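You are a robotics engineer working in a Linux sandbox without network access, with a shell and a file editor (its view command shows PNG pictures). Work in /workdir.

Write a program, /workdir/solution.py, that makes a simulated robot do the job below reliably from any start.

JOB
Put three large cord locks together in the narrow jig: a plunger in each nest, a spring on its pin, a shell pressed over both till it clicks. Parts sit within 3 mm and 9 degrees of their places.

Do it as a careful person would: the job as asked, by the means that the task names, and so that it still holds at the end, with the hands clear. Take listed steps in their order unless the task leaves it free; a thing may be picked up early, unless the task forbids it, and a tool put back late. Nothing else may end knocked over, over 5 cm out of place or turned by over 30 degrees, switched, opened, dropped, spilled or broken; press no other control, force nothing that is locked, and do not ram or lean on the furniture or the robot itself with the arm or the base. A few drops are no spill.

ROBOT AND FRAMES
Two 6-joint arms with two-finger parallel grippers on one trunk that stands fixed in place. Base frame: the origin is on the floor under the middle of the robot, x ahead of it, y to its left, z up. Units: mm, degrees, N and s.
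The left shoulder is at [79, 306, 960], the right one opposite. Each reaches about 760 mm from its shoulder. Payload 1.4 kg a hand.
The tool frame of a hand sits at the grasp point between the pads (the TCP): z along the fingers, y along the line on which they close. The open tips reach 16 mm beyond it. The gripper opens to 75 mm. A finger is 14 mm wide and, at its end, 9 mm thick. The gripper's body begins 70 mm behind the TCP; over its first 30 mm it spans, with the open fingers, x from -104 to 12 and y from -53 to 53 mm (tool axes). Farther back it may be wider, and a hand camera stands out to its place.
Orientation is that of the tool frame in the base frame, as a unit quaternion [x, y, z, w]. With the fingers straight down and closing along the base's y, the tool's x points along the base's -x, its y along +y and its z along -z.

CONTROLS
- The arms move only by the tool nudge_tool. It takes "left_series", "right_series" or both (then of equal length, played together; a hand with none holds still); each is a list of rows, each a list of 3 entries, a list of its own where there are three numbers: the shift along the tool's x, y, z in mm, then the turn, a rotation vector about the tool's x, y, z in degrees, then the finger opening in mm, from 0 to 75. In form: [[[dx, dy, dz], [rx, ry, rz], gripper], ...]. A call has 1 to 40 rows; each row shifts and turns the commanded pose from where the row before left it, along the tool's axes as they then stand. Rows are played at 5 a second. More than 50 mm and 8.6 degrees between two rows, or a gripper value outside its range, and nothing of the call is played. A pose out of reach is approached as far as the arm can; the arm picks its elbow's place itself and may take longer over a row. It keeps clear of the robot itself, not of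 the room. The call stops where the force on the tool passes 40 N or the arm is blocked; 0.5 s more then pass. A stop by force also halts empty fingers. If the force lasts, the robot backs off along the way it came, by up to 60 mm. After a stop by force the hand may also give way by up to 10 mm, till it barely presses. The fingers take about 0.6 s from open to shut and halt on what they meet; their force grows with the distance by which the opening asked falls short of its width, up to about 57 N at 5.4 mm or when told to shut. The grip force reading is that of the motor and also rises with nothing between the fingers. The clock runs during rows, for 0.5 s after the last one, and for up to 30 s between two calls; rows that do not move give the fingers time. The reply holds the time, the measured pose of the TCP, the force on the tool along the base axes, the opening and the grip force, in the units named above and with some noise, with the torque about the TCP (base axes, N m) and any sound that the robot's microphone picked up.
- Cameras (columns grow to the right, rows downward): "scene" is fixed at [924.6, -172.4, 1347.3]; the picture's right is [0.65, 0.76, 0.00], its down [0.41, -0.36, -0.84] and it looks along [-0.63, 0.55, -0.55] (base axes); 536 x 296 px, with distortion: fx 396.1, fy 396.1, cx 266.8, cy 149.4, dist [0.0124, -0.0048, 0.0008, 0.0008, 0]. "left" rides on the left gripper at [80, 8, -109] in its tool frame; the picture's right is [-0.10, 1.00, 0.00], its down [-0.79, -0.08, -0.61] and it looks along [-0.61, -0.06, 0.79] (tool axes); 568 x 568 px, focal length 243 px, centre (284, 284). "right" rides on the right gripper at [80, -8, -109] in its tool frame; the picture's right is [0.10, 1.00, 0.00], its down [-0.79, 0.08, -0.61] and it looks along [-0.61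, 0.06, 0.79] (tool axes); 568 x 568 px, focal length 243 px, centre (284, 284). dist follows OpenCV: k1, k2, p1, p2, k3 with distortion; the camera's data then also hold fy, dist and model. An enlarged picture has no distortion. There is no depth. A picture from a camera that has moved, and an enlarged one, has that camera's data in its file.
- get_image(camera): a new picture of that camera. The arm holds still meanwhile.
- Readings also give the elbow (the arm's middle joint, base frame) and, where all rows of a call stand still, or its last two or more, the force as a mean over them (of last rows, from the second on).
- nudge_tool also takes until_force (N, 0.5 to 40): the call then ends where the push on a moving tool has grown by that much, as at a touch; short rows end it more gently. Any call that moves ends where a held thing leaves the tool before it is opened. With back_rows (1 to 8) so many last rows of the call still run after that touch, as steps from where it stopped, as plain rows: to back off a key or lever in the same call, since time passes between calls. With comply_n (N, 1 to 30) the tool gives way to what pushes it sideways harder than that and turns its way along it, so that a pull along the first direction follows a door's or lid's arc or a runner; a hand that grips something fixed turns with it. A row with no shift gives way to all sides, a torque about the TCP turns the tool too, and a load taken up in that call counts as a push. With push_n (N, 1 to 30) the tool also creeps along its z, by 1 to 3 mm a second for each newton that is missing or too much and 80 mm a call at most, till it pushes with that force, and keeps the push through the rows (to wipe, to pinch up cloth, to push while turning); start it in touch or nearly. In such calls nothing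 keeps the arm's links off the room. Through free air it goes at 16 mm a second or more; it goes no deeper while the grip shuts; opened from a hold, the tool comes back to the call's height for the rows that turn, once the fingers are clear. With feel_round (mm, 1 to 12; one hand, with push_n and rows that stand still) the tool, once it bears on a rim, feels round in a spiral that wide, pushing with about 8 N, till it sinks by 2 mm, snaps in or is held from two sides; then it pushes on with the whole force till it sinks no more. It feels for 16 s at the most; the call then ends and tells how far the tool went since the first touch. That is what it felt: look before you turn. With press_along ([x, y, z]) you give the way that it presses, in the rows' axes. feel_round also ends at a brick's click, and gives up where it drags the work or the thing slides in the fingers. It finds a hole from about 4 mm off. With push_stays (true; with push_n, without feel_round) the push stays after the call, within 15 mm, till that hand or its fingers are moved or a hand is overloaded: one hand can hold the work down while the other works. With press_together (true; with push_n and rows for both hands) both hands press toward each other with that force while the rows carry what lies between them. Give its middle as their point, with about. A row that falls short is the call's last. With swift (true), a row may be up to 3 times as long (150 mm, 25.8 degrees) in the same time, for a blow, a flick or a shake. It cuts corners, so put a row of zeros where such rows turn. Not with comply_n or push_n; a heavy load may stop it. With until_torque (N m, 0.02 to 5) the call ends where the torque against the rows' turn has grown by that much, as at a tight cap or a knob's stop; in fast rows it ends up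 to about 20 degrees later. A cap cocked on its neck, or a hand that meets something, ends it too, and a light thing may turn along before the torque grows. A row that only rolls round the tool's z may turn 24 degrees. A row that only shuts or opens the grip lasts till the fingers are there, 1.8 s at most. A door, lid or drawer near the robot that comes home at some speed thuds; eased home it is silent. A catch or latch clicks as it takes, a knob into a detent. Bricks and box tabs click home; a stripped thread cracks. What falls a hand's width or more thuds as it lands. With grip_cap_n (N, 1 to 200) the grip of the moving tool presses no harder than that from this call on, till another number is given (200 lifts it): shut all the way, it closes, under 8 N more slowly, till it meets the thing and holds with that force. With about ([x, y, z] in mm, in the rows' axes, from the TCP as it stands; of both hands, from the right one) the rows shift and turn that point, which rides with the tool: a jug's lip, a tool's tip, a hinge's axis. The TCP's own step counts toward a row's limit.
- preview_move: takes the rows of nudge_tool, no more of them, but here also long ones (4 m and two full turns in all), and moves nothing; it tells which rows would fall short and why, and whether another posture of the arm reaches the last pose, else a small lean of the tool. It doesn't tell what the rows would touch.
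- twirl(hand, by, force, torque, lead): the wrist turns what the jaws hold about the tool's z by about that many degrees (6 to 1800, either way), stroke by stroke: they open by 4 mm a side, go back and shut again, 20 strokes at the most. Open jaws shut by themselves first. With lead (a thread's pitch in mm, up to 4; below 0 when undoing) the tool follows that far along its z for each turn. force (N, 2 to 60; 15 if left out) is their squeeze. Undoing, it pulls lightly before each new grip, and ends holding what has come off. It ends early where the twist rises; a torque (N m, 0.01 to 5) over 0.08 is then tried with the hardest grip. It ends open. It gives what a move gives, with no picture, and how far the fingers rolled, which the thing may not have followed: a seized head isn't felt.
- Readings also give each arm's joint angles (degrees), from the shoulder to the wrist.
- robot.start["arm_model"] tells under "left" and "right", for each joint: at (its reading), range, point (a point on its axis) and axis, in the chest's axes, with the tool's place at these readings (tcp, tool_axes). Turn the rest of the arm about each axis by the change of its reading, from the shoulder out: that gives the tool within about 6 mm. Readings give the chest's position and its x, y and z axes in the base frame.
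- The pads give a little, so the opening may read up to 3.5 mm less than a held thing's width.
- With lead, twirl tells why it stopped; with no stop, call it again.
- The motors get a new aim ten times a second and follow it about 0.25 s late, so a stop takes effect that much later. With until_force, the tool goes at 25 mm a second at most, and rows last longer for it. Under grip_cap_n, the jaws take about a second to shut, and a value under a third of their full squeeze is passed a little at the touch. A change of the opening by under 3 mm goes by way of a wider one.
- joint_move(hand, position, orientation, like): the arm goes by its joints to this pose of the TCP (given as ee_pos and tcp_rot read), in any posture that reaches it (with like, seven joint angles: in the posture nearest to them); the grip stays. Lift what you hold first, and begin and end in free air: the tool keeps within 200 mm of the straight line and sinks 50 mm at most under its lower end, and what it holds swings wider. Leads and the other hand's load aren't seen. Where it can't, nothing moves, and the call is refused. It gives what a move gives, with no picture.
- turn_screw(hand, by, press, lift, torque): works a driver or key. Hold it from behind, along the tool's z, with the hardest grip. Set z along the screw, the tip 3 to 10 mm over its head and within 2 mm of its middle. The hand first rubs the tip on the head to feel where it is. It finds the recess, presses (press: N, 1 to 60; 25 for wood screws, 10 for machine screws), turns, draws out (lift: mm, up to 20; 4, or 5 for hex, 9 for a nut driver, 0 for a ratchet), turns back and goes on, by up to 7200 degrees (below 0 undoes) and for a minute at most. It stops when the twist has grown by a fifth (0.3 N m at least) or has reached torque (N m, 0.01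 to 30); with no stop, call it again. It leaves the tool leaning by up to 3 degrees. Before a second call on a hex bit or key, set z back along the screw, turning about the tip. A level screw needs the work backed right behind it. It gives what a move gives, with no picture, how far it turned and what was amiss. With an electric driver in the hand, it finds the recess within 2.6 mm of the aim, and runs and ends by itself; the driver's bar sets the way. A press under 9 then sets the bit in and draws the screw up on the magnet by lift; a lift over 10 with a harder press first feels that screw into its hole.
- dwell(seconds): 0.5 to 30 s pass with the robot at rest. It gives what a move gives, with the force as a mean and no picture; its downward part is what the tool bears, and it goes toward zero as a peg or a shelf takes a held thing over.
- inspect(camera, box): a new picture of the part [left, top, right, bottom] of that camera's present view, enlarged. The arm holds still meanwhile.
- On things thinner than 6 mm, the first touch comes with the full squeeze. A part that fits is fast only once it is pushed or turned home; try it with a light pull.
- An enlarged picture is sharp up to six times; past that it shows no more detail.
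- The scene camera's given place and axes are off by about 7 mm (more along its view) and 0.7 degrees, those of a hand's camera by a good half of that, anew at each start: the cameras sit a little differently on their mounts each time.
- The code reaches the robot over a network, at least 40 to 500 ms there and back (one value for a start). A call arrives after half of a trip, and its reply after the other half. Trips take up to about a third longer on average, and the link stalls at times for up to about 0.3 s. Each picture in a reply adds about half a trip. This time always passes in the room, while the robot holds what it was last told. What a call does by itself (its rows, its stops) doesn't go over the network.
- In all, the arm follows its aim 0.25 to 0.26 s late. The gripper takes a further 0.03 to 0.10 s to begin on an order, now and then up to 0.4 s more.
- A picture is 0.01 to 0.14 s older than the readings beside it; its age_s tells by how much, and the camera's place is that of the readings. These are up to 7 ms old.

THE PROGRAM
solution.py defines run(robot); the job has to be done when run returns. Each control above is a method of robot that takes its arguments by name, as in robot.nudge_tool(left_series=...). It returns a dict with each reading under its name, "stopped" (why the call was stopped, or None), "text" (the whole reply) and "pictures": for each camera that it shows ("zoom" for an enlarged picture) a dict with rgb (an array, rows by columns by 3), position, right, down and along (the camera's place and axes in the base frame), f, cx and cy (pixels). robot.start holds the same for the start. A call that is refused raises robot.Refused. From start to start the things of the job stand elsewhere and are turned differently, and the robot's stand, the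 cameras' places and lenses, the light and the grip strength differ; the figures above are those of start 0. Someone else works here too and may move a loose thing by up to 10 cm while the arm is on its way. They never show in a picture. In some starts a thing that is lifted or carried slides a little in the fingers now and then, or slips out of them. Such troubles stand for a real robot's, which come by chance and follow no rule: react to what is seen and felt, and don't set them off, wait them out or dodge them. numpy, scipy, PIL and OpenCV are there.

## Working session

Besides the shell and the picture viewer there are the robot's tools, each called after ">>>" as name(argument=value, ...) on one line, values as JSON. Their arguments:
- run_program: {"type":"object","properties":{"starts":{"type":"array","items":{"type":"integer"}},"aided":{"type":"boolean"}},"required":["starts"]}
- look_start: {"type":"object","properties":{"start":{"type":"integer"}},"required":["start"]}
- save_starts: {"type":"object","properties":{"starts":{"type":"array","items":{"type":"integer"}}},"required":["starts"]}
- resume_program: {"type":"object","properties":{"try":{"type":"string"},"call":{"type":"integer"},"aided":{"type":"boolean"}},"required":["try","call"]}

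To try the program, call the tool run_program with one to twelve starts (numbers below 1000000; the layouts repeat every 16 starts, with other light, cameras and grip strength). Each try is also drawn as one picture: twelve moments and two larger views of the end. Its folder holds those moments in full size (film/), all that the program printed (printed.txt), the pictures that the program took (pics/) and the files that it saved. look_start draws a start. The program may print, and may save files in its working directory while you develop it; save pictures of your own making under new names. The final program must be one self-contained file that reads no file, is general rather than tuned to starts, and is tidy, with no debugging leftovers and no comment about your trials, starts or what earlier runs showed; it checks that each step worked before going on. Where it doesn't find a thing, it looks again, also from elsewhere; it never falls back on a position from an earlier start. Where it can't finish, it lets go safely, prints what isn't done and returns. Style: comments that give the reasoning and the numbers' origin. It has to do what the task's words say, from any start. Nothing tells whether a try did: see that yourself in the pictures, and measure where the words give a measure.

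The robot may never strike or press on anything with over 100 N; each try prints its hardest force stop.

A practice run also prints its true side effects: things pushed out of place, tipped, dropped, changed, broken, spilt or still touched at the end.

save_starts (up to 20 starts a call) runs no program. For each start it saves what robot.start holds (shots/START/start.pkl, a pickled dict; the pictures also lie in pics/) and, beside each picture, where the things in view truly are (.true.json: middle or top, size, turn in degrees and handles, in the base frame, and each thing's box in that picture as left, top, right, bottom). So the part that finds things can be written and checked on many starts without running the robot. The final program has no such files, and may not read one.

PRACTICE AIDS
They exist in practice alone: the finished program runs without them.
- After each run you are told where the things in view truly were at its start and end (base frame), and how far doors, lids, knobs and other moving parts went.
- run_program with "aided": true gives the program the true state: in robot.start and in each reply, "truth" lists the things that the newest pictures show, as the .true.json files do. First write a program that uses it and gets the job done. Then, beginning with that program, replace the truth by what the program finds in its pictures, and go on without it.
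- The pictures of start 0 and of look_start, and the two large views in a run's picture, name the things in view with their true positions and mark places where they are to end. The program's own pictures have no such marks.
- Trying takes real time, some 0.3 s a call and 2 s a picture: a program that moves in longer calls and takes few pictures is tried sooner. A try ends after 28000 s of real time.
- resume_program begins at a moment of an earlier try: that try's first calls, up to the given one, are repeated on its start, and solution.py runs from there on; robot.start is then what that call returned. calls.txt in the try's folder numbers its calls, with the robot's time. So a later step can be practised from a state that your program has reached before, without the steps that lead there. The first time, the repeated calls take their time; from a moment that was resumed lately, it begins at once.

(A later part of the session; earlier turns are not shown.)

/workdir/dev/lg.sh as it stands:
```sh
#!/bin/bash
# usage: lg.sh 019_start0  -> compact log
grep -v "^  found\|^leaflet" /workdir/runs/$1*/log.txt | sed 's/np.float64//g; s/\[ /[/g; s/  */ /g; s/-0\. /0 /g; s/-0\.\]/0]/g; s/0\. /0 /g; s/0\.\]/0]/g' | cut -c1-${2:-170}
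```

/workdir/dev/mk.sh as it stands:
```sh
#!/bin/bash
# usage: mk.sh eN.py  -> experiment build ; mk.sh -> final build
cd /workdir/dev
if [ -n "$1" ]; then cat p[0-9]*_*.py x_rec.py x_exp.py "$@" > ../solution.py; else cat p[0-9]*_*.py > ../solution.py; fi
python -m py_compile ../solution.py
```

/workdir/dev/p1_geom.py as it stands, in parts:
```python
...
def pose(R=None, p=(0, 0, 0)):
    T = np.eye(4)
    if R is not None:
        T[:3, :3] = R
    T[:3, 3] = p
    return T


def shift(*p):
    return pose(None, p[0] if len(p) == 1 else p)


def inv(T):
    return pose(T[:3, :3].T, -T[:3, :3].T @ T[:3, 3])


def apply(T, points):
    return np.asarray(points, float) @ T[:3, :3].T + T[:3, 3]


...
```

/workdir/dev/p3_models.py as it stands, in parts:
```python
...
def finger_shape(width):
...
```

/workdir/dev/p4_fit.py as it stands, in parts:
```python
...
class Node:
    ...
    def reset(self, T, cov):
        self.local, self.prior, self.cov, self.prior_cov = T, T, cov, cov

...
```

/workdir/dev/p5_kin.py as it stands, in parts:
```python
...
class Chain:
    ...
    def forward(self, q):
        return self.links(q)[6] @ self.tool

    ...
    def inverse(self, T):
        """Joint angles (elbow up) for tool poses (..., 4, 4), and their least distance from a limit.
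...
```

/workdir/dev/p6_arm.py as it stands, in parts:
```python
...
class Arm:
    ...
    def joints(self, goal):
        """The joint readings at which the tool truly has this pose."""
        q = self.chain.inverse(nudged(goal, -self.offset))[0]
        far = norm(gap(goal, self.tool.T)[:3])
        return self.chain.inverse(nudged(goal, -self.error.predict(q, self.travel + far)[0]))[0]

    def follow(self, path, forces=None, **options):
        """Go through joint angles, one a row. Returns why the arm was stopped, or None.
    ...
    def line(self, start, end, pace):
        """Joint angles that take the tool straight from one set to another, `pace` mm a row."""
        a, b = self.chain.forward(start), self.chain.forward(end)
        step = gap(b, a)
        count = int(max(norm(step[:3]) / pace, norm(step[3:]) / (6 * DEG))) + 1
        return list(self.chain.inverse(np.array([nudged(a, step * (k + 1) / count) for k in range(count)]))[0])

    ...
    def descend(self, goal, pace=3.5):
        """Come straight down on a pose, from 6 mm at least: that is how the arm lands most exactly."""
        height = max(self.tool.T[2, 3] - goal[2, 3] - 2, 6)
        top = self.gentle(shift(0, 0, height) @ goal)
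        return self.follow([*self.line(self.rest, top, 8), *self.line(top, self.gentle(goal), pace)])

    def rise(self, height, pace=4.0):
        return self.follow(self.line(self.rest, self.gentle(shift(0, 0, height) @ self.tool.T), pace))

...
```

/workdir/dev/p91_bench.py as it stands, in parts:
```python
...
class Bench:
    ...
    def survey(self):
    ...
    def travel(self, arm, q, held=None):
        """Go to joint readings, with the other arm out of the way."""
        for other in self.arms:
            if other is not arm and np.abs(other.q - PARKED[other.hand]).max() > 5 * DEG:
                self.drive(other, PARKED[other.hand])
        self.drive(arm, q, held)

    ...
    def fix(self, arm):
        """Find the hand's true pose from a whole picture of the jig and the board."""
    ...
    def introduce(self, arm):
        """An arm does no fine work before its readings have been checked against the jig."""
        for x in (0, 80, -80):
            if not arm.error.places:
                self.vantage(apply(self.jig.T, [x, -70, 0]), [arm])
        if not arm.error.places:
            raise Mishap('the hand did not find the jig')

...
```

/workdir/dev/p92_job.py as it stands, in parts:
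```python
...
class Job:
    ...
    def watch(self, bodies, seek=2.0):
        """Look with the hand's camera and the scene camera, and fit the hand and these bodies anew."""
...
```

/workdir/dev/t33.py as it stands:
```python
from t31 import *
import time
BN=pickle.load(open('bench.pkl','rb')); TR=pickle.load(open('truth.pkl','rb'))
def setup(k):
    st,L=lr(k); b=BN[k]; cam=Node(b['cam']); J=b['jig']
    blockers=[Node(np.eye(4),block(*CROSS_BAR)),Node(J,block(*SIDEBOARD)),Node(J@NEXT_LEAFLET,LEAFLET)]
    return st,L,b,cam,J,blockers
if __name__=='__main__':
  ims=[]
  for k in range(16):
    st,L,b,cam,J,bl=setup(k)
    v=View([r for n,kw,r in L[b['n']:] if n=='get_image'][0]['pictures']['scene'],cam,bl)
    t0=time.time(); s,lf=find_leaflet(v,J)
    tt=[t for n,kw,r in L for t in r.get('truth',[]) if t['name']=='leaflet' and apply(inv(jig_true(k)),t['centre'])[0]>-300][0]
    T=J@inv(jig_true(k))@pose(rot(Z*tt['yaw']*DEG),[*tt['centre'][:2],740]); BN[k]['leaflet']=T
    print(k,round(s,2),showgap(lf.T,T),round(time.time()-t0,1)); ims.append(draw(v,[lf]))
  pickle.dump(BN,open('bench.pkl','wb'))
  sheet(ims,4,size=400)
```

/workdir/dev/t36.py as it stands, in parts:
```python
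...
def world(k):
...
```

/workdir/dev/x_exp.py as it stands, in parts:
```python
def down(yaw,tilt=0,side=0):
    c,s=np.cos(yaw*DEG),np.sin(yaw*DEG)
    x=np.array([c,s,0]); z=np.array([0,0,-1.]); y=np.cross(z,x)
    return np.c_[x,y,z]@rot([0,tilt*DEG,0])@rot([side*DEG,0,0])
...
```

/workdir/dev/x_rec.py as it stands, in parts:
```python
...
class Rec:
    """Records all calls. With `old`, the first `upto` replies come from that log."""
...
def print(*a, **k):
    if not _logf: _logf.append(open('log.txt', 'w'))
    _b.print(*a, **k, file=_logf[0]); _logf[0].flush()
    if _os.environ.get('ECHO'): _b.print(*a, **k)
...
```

View /workdir/pics/m.png

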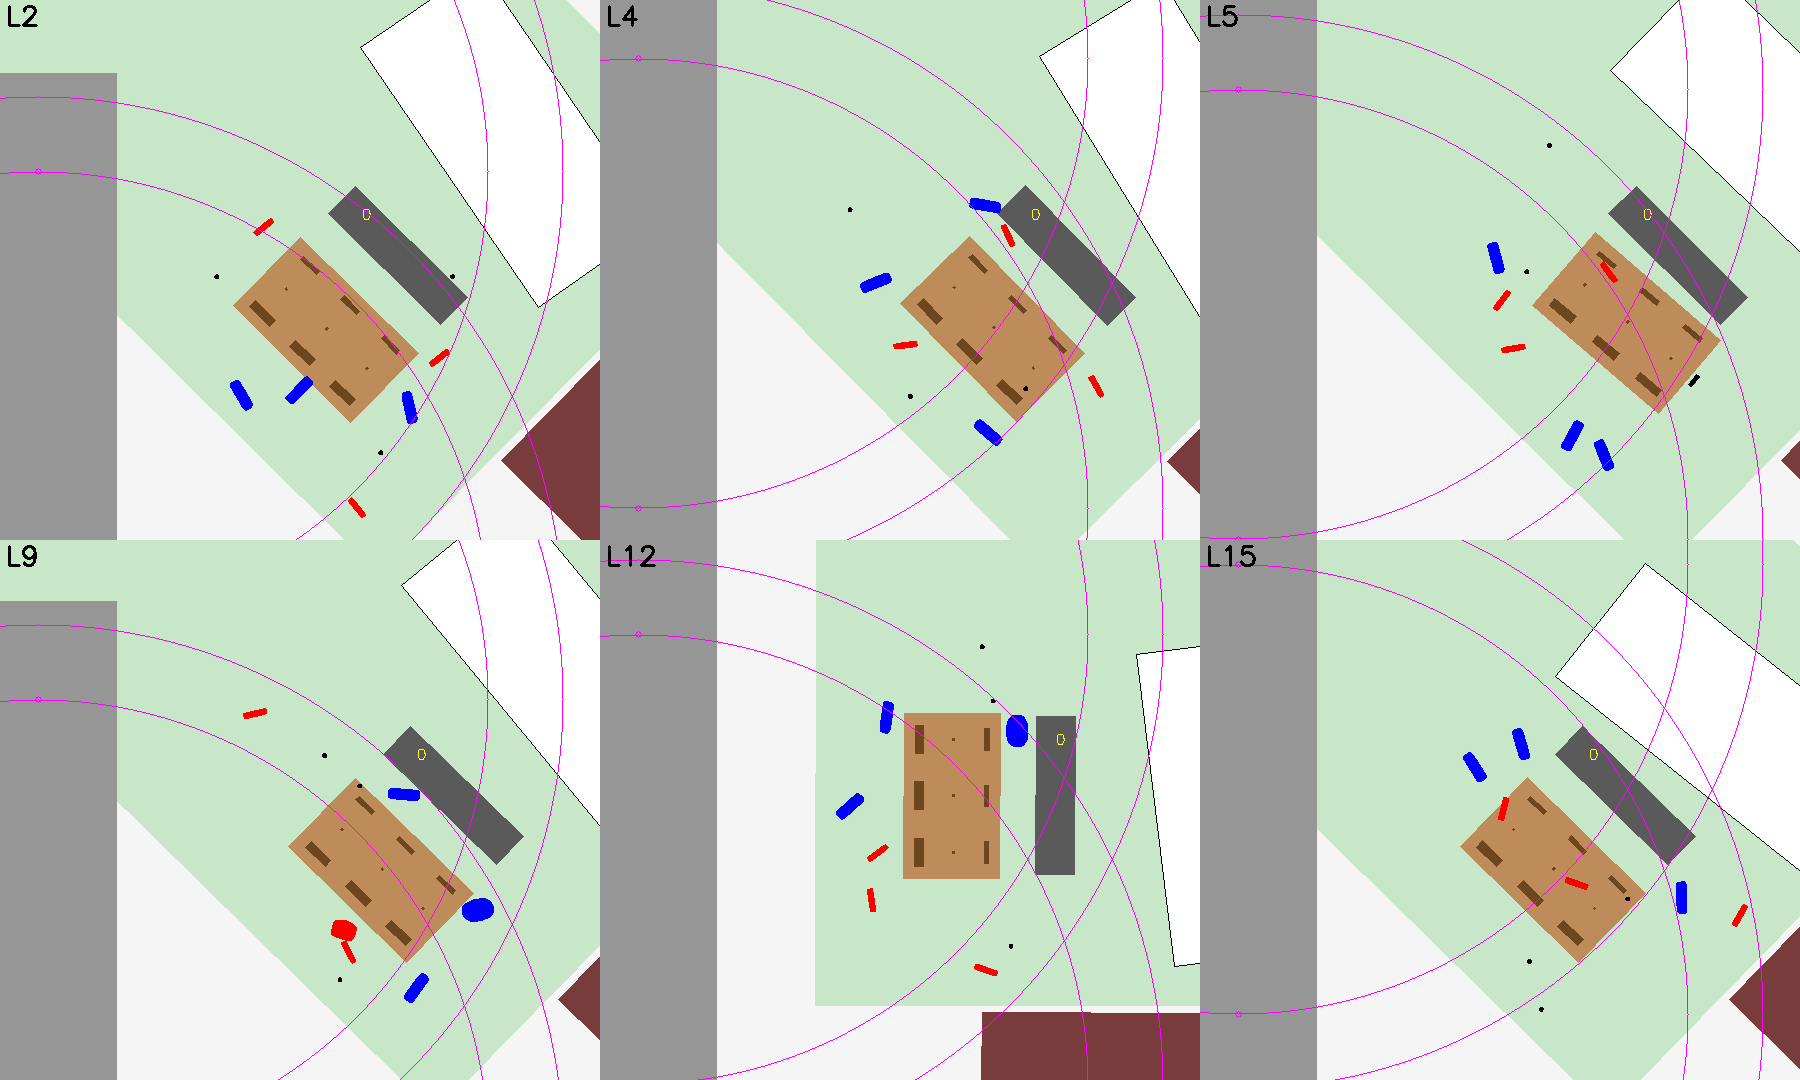

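```bash
cd /workdir/dev; for s in 0 13; do ./lg.sh 020_start$s 400 | sed -n '/^shell 0/,/at14/p' | grep "watch.*plunger" | cut -c1-62; echo; done; ./lg.sh 020_start0 170 | sed -n '/^spring 0/,/^shell 0/p' | tail -12 | cut -c1-90; OMP_NUM_THREADS=1 timeout 500 python -u t36.py 7 14
```

```text
 watch 124 0.90 0.97 0.87 0.98 0.97 1.00 0.97 0.94 0.99 | tool
 watch 127 0.90 0.97 0.00 0.99 0.96 0.98 0.97 0.99 0.99 | tool
 watch 130 0.91 0.97 0.00 0.99 0.95 0.92 0.92 0.99 0.99 | tool
 watch 133 0.93 0.98 0.00 0.96 0.94 0.99 0.90 0.97 0.97 | tool
 watch 136 0.93 0.98 0.00 0.97 0.95 1.00 0.89 0.98 0.99 | tool
 watch 139 0.91 0.98 0.00 0.97 0.99 - - 0.98 0.95 | tool [-0.1
 watch 142 0.92 0.97 0.00 0.99 0.99 - - 0.97 0.96 | tool [-0.1

 watch 116 0.90 0.92 0.96 0.96 0.96 0.00 0.95 1.00 0.96 | tool
 watch 119 0.87 0.92 0.97 0.93 0.97 0.60 0.82 1.00 0.96 | tool
 watch 122 0.87 0.93 0.97 0.94 0.96 0.65 0.92 1.00 0.96 | tool
 watch 125 0.89 0.93 0.98 0.92 0.97 0.82 0.95 1.00 0.96 | tool
 watch 128 0.88 0.91 0.98 0.97 0.97 - 0.92 0.99 0.95 | tool [-
 watch 131 0.87 0.91 0.96 0.99 0.98 - 1.00 0.99 0.94 | tool [0

 watch 84 0.92 0.93 0.77 0.99 0.96 1.00 0.99 | tool [0 -0.5 -0.8] [-0.2 -0.1 0.1] | plunge
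 watch 87 0.91 0.95 0.78 0.99 0.93 0.99 0.81 | tool [0.5 -0.2 0.2] [0 -0.1 0 ] | plunger [
 miss [-2.1 -0.8 -0.1 -1.1 -1.4 0.5] was 12.2 F [-0.4, 0.1, 2.2]
 watch 90 0.91 0.95 0.74 0.99 0.96 1.00 0.81 | tool [-0.1 -0.2 -0.4] [0 0 0] | plunger [0 
 miss [-1.6 0.5 0.2 -1. -0.8 0.2] was 2.8 F [-4.2, -3.4, 1.9]
 watch 93 0.91 0.97 0.81 1.00 0.95 0.99 0.88 | tool [0.1 -0.2 0.1] [0 0 0] | plunger [0 0 
 miss [-0.2 0.6 -0.4 0.3 0 -0.3] was 2.2 F [-1.1, -2.3, 2.4]
 watch 96 0.90 0.96 0.77 0.98 0.93 0.95 0.95 | tool [0.2 -0.2 0.1] [0 0 0] | plunger [-0.1
 miss [0.5 0.3 1.1 1. -1. -0.5] was 9.4 F [0.4, -1.0, 2.8]
 watch 100 0.92 0.98 0.85 0.98 0.94 0.98 0.97 | tool [0.1 0 -0.1] [0 0 0] | plunger [0.1 0
 seated [-0.5 0 -0.9 0.6 0.3 -0.6]
shell 0: t=162 call 100 left cost 0.6 final True from [404. 205. 754.] axis [0 1. 0] along
7: pl0:ry 45/45 0.7+1.0 | sp0:ry 39/39 0.3+0.4 | sh0:ry 48/48 0.8+2.2 | pl1:ry 33/33 1.1+0.9 | pl2*:rx -21/69 8.8+5.6 [23s] | pl2:ry 27/27 2.0+0.2 | sp1:ry 33/33 0.2+0.2 | sp2:ry 27/27 1.2+0.0 | sh1:ry 39/39 2.3+1.3 | sh2:rx 48/48 2.2+4.5 | 
14: pl0:ly 24/24 0.0+0.0 | sp0:ly 18/18 0.0+0.0 | sh0:ly 18/18 0.0+0.9 | pl1:ly 36/36 0.7+0.2 | pl2*:ly 18/18 0.0+2.0 [13s] | pl2:ly -54/36 5.0+0.2 | sp1:ly 18/18 0.0+0.0 | sp2:ly 36/36 2.5+1.1 | sh1:ly 30/30 0.1+1.0 | sh2:ly 21/21 2.0+0.9 | 
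```

```bash
cd /workdir/dev; python - <<'EOF'
import cv2,numpy as np
ims=[cv2.imread(f'/workdir/runs/020_start{s}/w{n:04d}.jpg') for s,n in ((13,116),(13,125),(0,124),(0,133))]
ims=[cv2.resize(i,(900,450),interpolation=cv2.INTER_AREA) for i in ims]
cv2.imwrite('/workdir/pics/m.png',np.vstack([np.hstack(ims[:2]),np.hstack(ims[2:])]))
EOF
```

```text
(no output)
```

View /workdir/pics/m.png

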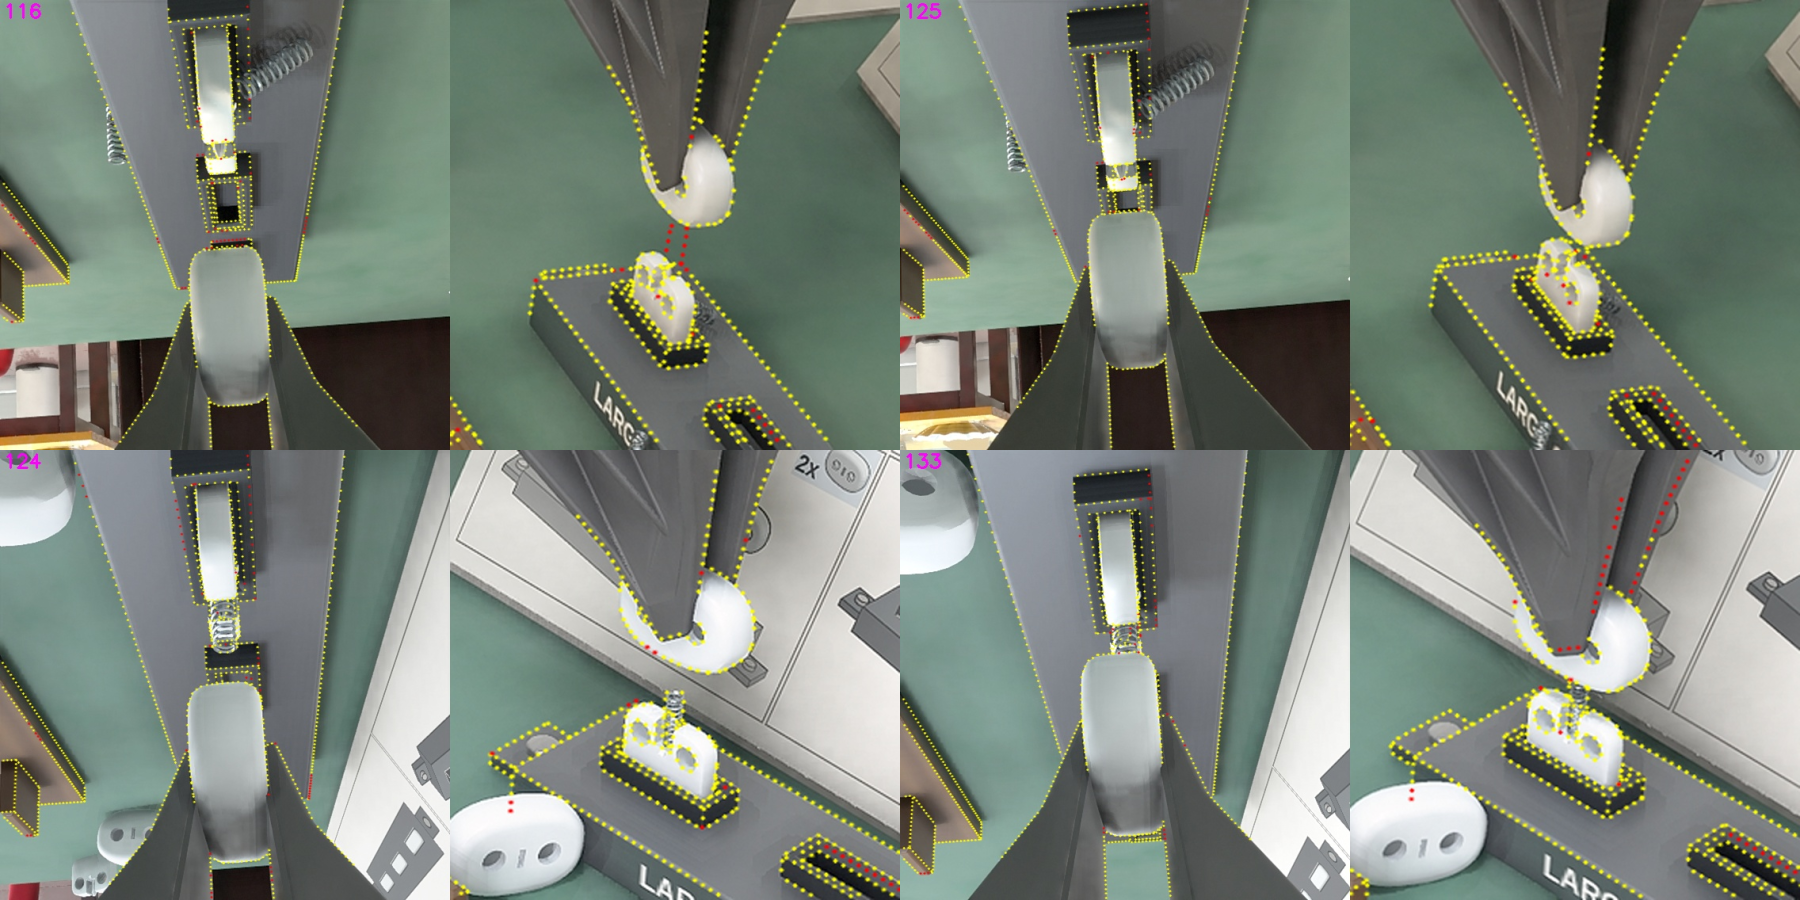

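```bash
cd /workdir/dev; cat > e13.py <<'EOF'
def run(robot,old=None):
    R=Rec(robot,old); job=Job(R); B=job.bench
    try:
        B.survey(); arm=job.arm=B.arms[0]; B.introduce(arm); J=B.jig.T
        arm.opening=8.
        def at(yaw,tilt,x,y,z):
            Rr=J[:3,:3]@down(yaw,tilt); T=pose(Rr,[0,0,0]); c=apply(T,finger_shape(8).corners); 
            return pose(Rr,apply(J,[x,y,z])-Rr@[0,0,16]-Z*(c[:,2].min()-(Rr@[0,0,16])[2]))
        def rep(tag,ztop=17.5):
            arm.tool.reset(arm.tool.local,arm.tool.cov); arm.travel+=200
            job.watch([],3); c=apply(inv(J)@arm.tool.T,finger_shape(arm.width).corners)
            E=apply(inv(J)@arm.tool.T,finger_shape(arm.width).edges[:,:2]); P=(E[:,:1]+(E[:,1:]-E[:,:1])*np.linspace(0,1,300)[:,None]).reshape(-1,3); P=P[P[:,2]<ztop]
            print(tag,R.n,'lowest',c[:,2].min().round(2),'gap to wall',(-26-P[:,1].max()).round(2) if len(P) else None,'F',arm.reply['left_ft_force'])
        def push(d):
            q=arm.chain.inverse(shift(J[:3,:3]@d)@arm.chain.forward(arm.rest))[0]; r=arm.rest
            arm.follow(arm.line(r,q,2.0)+[q],np.zeros((90,3))); return r
        for name,yaw,tilt,y0 in (('thick',180,-15,-42),('front',90,0,-46),('front tilt',90,-15,-46),('back',270,-15,-46)):
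            T=at(yaw,tilt,40,y0,40)
            if arm.chain.inverse(T)[1]<0.05: print(name,'no reach'); continue
            try: B.travel(arm,arm.joints(T))
            except Mishap as e: print(name,e); continue
            B.fix(arm)
            for z in (13.5,6):
                arm.descend(at(yaw,tilt,40,y0,z)); rep(f'{name} {z} free'); 
                E=apply(inv(J)@arm.tool.T,finger_shape(arm.width).edges[:,:2]); P=(E[:,:1]+(E[:,1:]-E[:,:1])*np.linspace(0,1,300)[:,None]).reshape(-1,3); P=P[P[:,2]<17.5]
                g=-26-P[:,1].max(); r=push([0,g+4,0]); rep(f'{name} {z} pushed'); arm.follow(arm.line(arm.rest,r,4),np.zeros((90,3)))
            arm.rise(40)
        for tilt in (0,-25,-45):
            T=at(180,tilt,30,-50,25); B.travel(arm,arm.joints(T)); B.fix(arm); arm.descend(at(180,tilt,30,-50,5)); rep(f'table {tilt} free'); r=push([0,0,-8]); rep(f'table {tilt} pushed'); arm.follow(arm.line(arm.rest,r,4),np.zeros((90,3))); arm.rise(30)
    except (Mishap,Unfinished) as e: print('END',repr(e))
    except Exception: print(_tb.format_exc())
EOF
./mk.sh e13.py; OMP_NUM_THREADS=1 timeout 100 python - <<'EOF'
from t36 import *
exec(open('x_exp.py').read())
for k in (0,13,14,11):
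    B=world(k); print(k,[(p.kind.name[:2],apply(inv(B.jig.T),p.T[:3,3]).round()[:2]) for p in B.parts if -90<apply(inv(B.jig.T),p.T[:3,3])[1]<0])
a=B.arms[0]; J=B.jig.T
for yaw,t in ((180,-15),(180,15),(90,0),(90,-15),(270,-15),(270,15)):
    T=pose(J[:3,:3]@down(yaw,t),apply(J,[40,-42,50])); print(yaw,t,T[:3,2].round(2),a.chain.inverse(T)[1].round(2))
EOF
```

```text
0 [('sp', array([-31., -58.])), ('sh', array([150., -58.])), ('sh', array([-82., -49.]))]
13 [('pl', array([-206.,  -32.])), ('sp', array([-108.,  -52.])), ('sp', array([-18., -30.]))]
14 [('pl', array([ 69., -37.])), ('sp', array([-62., -81.])), ('sp', array([-113.,  -55.])), ('sh', array([155., -46.]))]
11 [('sp', array([-178.,  -26.])), ('pl', array([-36., -80.])), ('sp', array([-156.,  -55.])), ('sh', array([135., -28.]))]
180 -15 [ 0.26 -0.   -0.97] 0.9
180 15 [-0.26  0.   -0.97] -0.16
90 0 [ 0.  0. -1.] 0.41
90 -15 [-0.   -0.26 -0.97] 0.31
270 -15 [ 0.    0.26 -0.97] 0.62
270 15 [-0.   -0.26 -0.97] 0.42
```

>>> run_program(starts=[13])

```text
start 13: the program ran to its end; ended at 216 s after 119 calls; force stops 0; side effects: none; picture: runs/021_start13/film.png
truly, at the start (base frame, mm): large lock plunger middle [256.0, 384.0, 752.0], turned -11.0 degrees; large lock plunger middle [439.0, 129.0, 752.0], turned 21.0 degrees; large lock plunger middle [232.0, 302.0, 752.0], turned -76.0 degrees; large lock shell middle [300.0, 247.0, 754.0], turned 35.0 degrees; large lock shell middle [565.0, 184.0, 754.0], turned -123.0 degrees; large lock shell middle [629.0, 218.0, 754.0], turned 30.0 degrees; buckle socket half middle [113.0, 278.0, 746.0], turned 2.0 degrees; buckle prong half middle [115.0, 184.0, 746.0], turned -8.0 degrees; lock parts board middle [462.0, 278.0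, 756.0], turned 0.0 degrees; leaflet middle [451.0, 646.0, 873.0], turned -6.0 degrees; leaflet middle [-25.0, 609.0, 873.0], turned 0.0 degrees
truly, at the end (base frame, mm): large lock plunger middle [256.0, 384.0, 752.0], turned -11.0 degrees; large lock plunger middle [439.0, 129.0, 752.0], turned 21.0 degrees; large lock spring middle [539.0, 260.0, 757.0], turned -136.0 degrees; large lock plunger middle [232.0, 302.0, 752.0], turned -76.0 degrees; large lock spring middle [444.0, 386.0, 748.0], turned -122.0 degrees; large lock shell middle [300.0, 247.0, 754.0], turned 35.0 degrees; large lock shell middle [565.0, 184.0, 754.0], turned -123.0 degrees; large lock shell middle [629.0, 218.0, 754.0], turned 30.0 degrees; lock parts board middle [462.0, 278.0, 756.0], turned 0.0 degrees; leaflet middle [451.0, 646.0, 873.0], turned -6.0 degrees; buckle socket half middle [113.0, 278.0, 746.0], turned 2.0 degrees; buckle prong half middle [115.0, 184.0, 746.0], turned -8.0 degrees
```

```bash
cd /workdir/dev; ./lg.sh 021_start13 150 | cut -c1-110 | grep -v "^ fix"
```

```text
 watch 26 0.81 0.94 0.00 | tool [-0.8 -0.3 -0.1] [-0.7 0 -0.2]
thick 13.5 free 26 lowest 14.1 gap to wall 9.16 F [0.5, -0.2, 2.9]
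 watch 29 0.81 0.96 0.00 | tool [0.1 -1.7 0.2] [-0.4 0 -0.2]
thick 13.5 pushed 29 lowest 14.59 gap to wall 6.19 F [-6.6, -4.7, 2.6]
 watch 33 0.88 0.98 0.00 | tool [0.3 0.1 0.2] [0 -0.1 0 ]
thick 6 free 33 lowest 6.31 gap to wall 5.59 F [-2.3, -0.4, 2.0]
 watch 36 0.87 0.98 0.00 | tool [0.3 -1.3 0.3] [-0.1 0 -0.1]
thick 6 pushed 36 lowest 5.66 gap to wall 5.51 F [-5.7, -4.0, 2.6]
 watch 43 0.90 0.88 0.00 | tool [0 0.2 0 ] [0.3 0 0 ]
front 13.5 free 43 lowest 14.67 gap to wall 13.55 F [-0.8, -0.8, 2.1]
 watch 46 0.89 0.85 0.55 | tool [0.5 -0.2 -0.3] [-0.1 -0.1 0 ]
front 13.5 pushed 46 lowest 12.98 gap to wall 0.42 F [-8.2, -1.9, 1.4]
 watch 50 0.90 0.85 0.62 | tool [0.1 -0.2 -0.1] [0 0 0]
front 6 free 50 lowest 5.13 gap to wall 16.76 F [0.0, 0.2, 2.3]
 watch 53 0.87 0.80 0.61 | tool [0.6 -0.7 0 ] [-0.1 -0.1 0 ]
front 6 pushed 53 lowest 4.46 gap to wall 1.14 F [-5.3, -3.9, 4.1]
 watch 60 0.93 0.66 0.58 | tool [-0.3 0.1 0.2] [-0.2 -0.5 0.3]
front tilt 13.5 free 60 lowest 14.2 gap to wall 14.33 F [-1.4, -0.8, 2.2]
 watch 63 0.93 0.66 0.68 | tool [0.8 -1.1 -0.4] [-0.2 -0.1 0.1]
front tilt 13.5 pushed 63 lowest 12.98 gap to wall 0.81 F [-6.6, -3.8, -0.1]
 watch 67 0.92 0.71 0.69 | tool [0.2 -0.4 -0.2] [-0.1 0 0.1]
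front tilt 6 free 67 lowest 5.18 gap to wall 11.07 F [1.1, 0.6, 0.7]
 watch 70 0.92 0.70 0.69 | tool [0.8 -0.8 0 ] [-0.1 -0.1 0 ]
front tilt 6 pushed 70 lowest 5.6 gap to wall 1.7 F [-5.3, -3.9, 1.5]
 watch 77 0.94 0.00 0.78 | tool [-0.8 0.8 -0.5] [0.6 -0.1 0.2]
back 13.5 free 77 lowest 12.99 gap to wall 12.37 F [-0.4, -0.2, 2.6]
 watch 80 0.95 0.88 0.79 | tool [0.5 -0.3 -0.1] [-0.1 0.1 0.2]
back 13.5 pushed 80 lowest 12.5 gap to wall 1.65 F [-7.6, -3.4, 1.6]
 watch 84 0.91 0.00 0.73 | tool [-0.4 0.8 -0.6] [0.1 0 0.1]
back 6 free 84 lowest 6.42 gap to wall 10.11 F [0.1, -0.9, 2.3]
 watch 87 0.96 0.78 0.75 | tool [0.7 0.2 0 ] [-0.1 0 0.1]
back 6 pushed 87 lowest 5.22 gap to wall -2.06 F [-7.3, -1.4, 2.3]
 watch 94 0.81 0.93 0.67 | tool [0.5 -0.2 0.9] [0 0.1 -0.1]
table 0 free 94 lowest 6.18 gap to wall 14.44 F [-0.1, -0.6, 2.1]
 watch 97 0.78 0.96 0.64 | tool [0.6 0.1 1.1] [0.1 0 -0.1]
table 0 pushed 97 lowest 1.95 gap to wall 13.43 F [-6.9, -1.5, 7.4]
 watch 104 0.84 0.97 0.79 | tool [0.2 0.4 0.1] [-0.3 0.4 -0.3]
table -25 free 104 lowest 5.66 gap to wall 14.58 F [-0.5, -1.2, 3.3]
 watch 107 0.84 0.97 0.78 | tool [0.1 0.4 1.1] [-0.1 0 -0.1]
table -25 pushed 107 lowest 1.35 gap to wall 13.8 F [-1.2, -0.7, 12.1]
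 watch 114 0.86 0.00 0.90 | tool [-0.8 0 -0.8] [0 0 0.1]
table -45 free 114 lowest 4.2 gap to wall 13.37 F [-0.4, 0.1, 2.9]
 watch 117 0.89 0.90 0.00 | tool [-1.3 1.3 1.5] [-0.5 -0.1 0 ]
table -45 pushed 117 lowest 0.6 gap to wall 12.57 F [-13.1, -1.2, 20.3]
```

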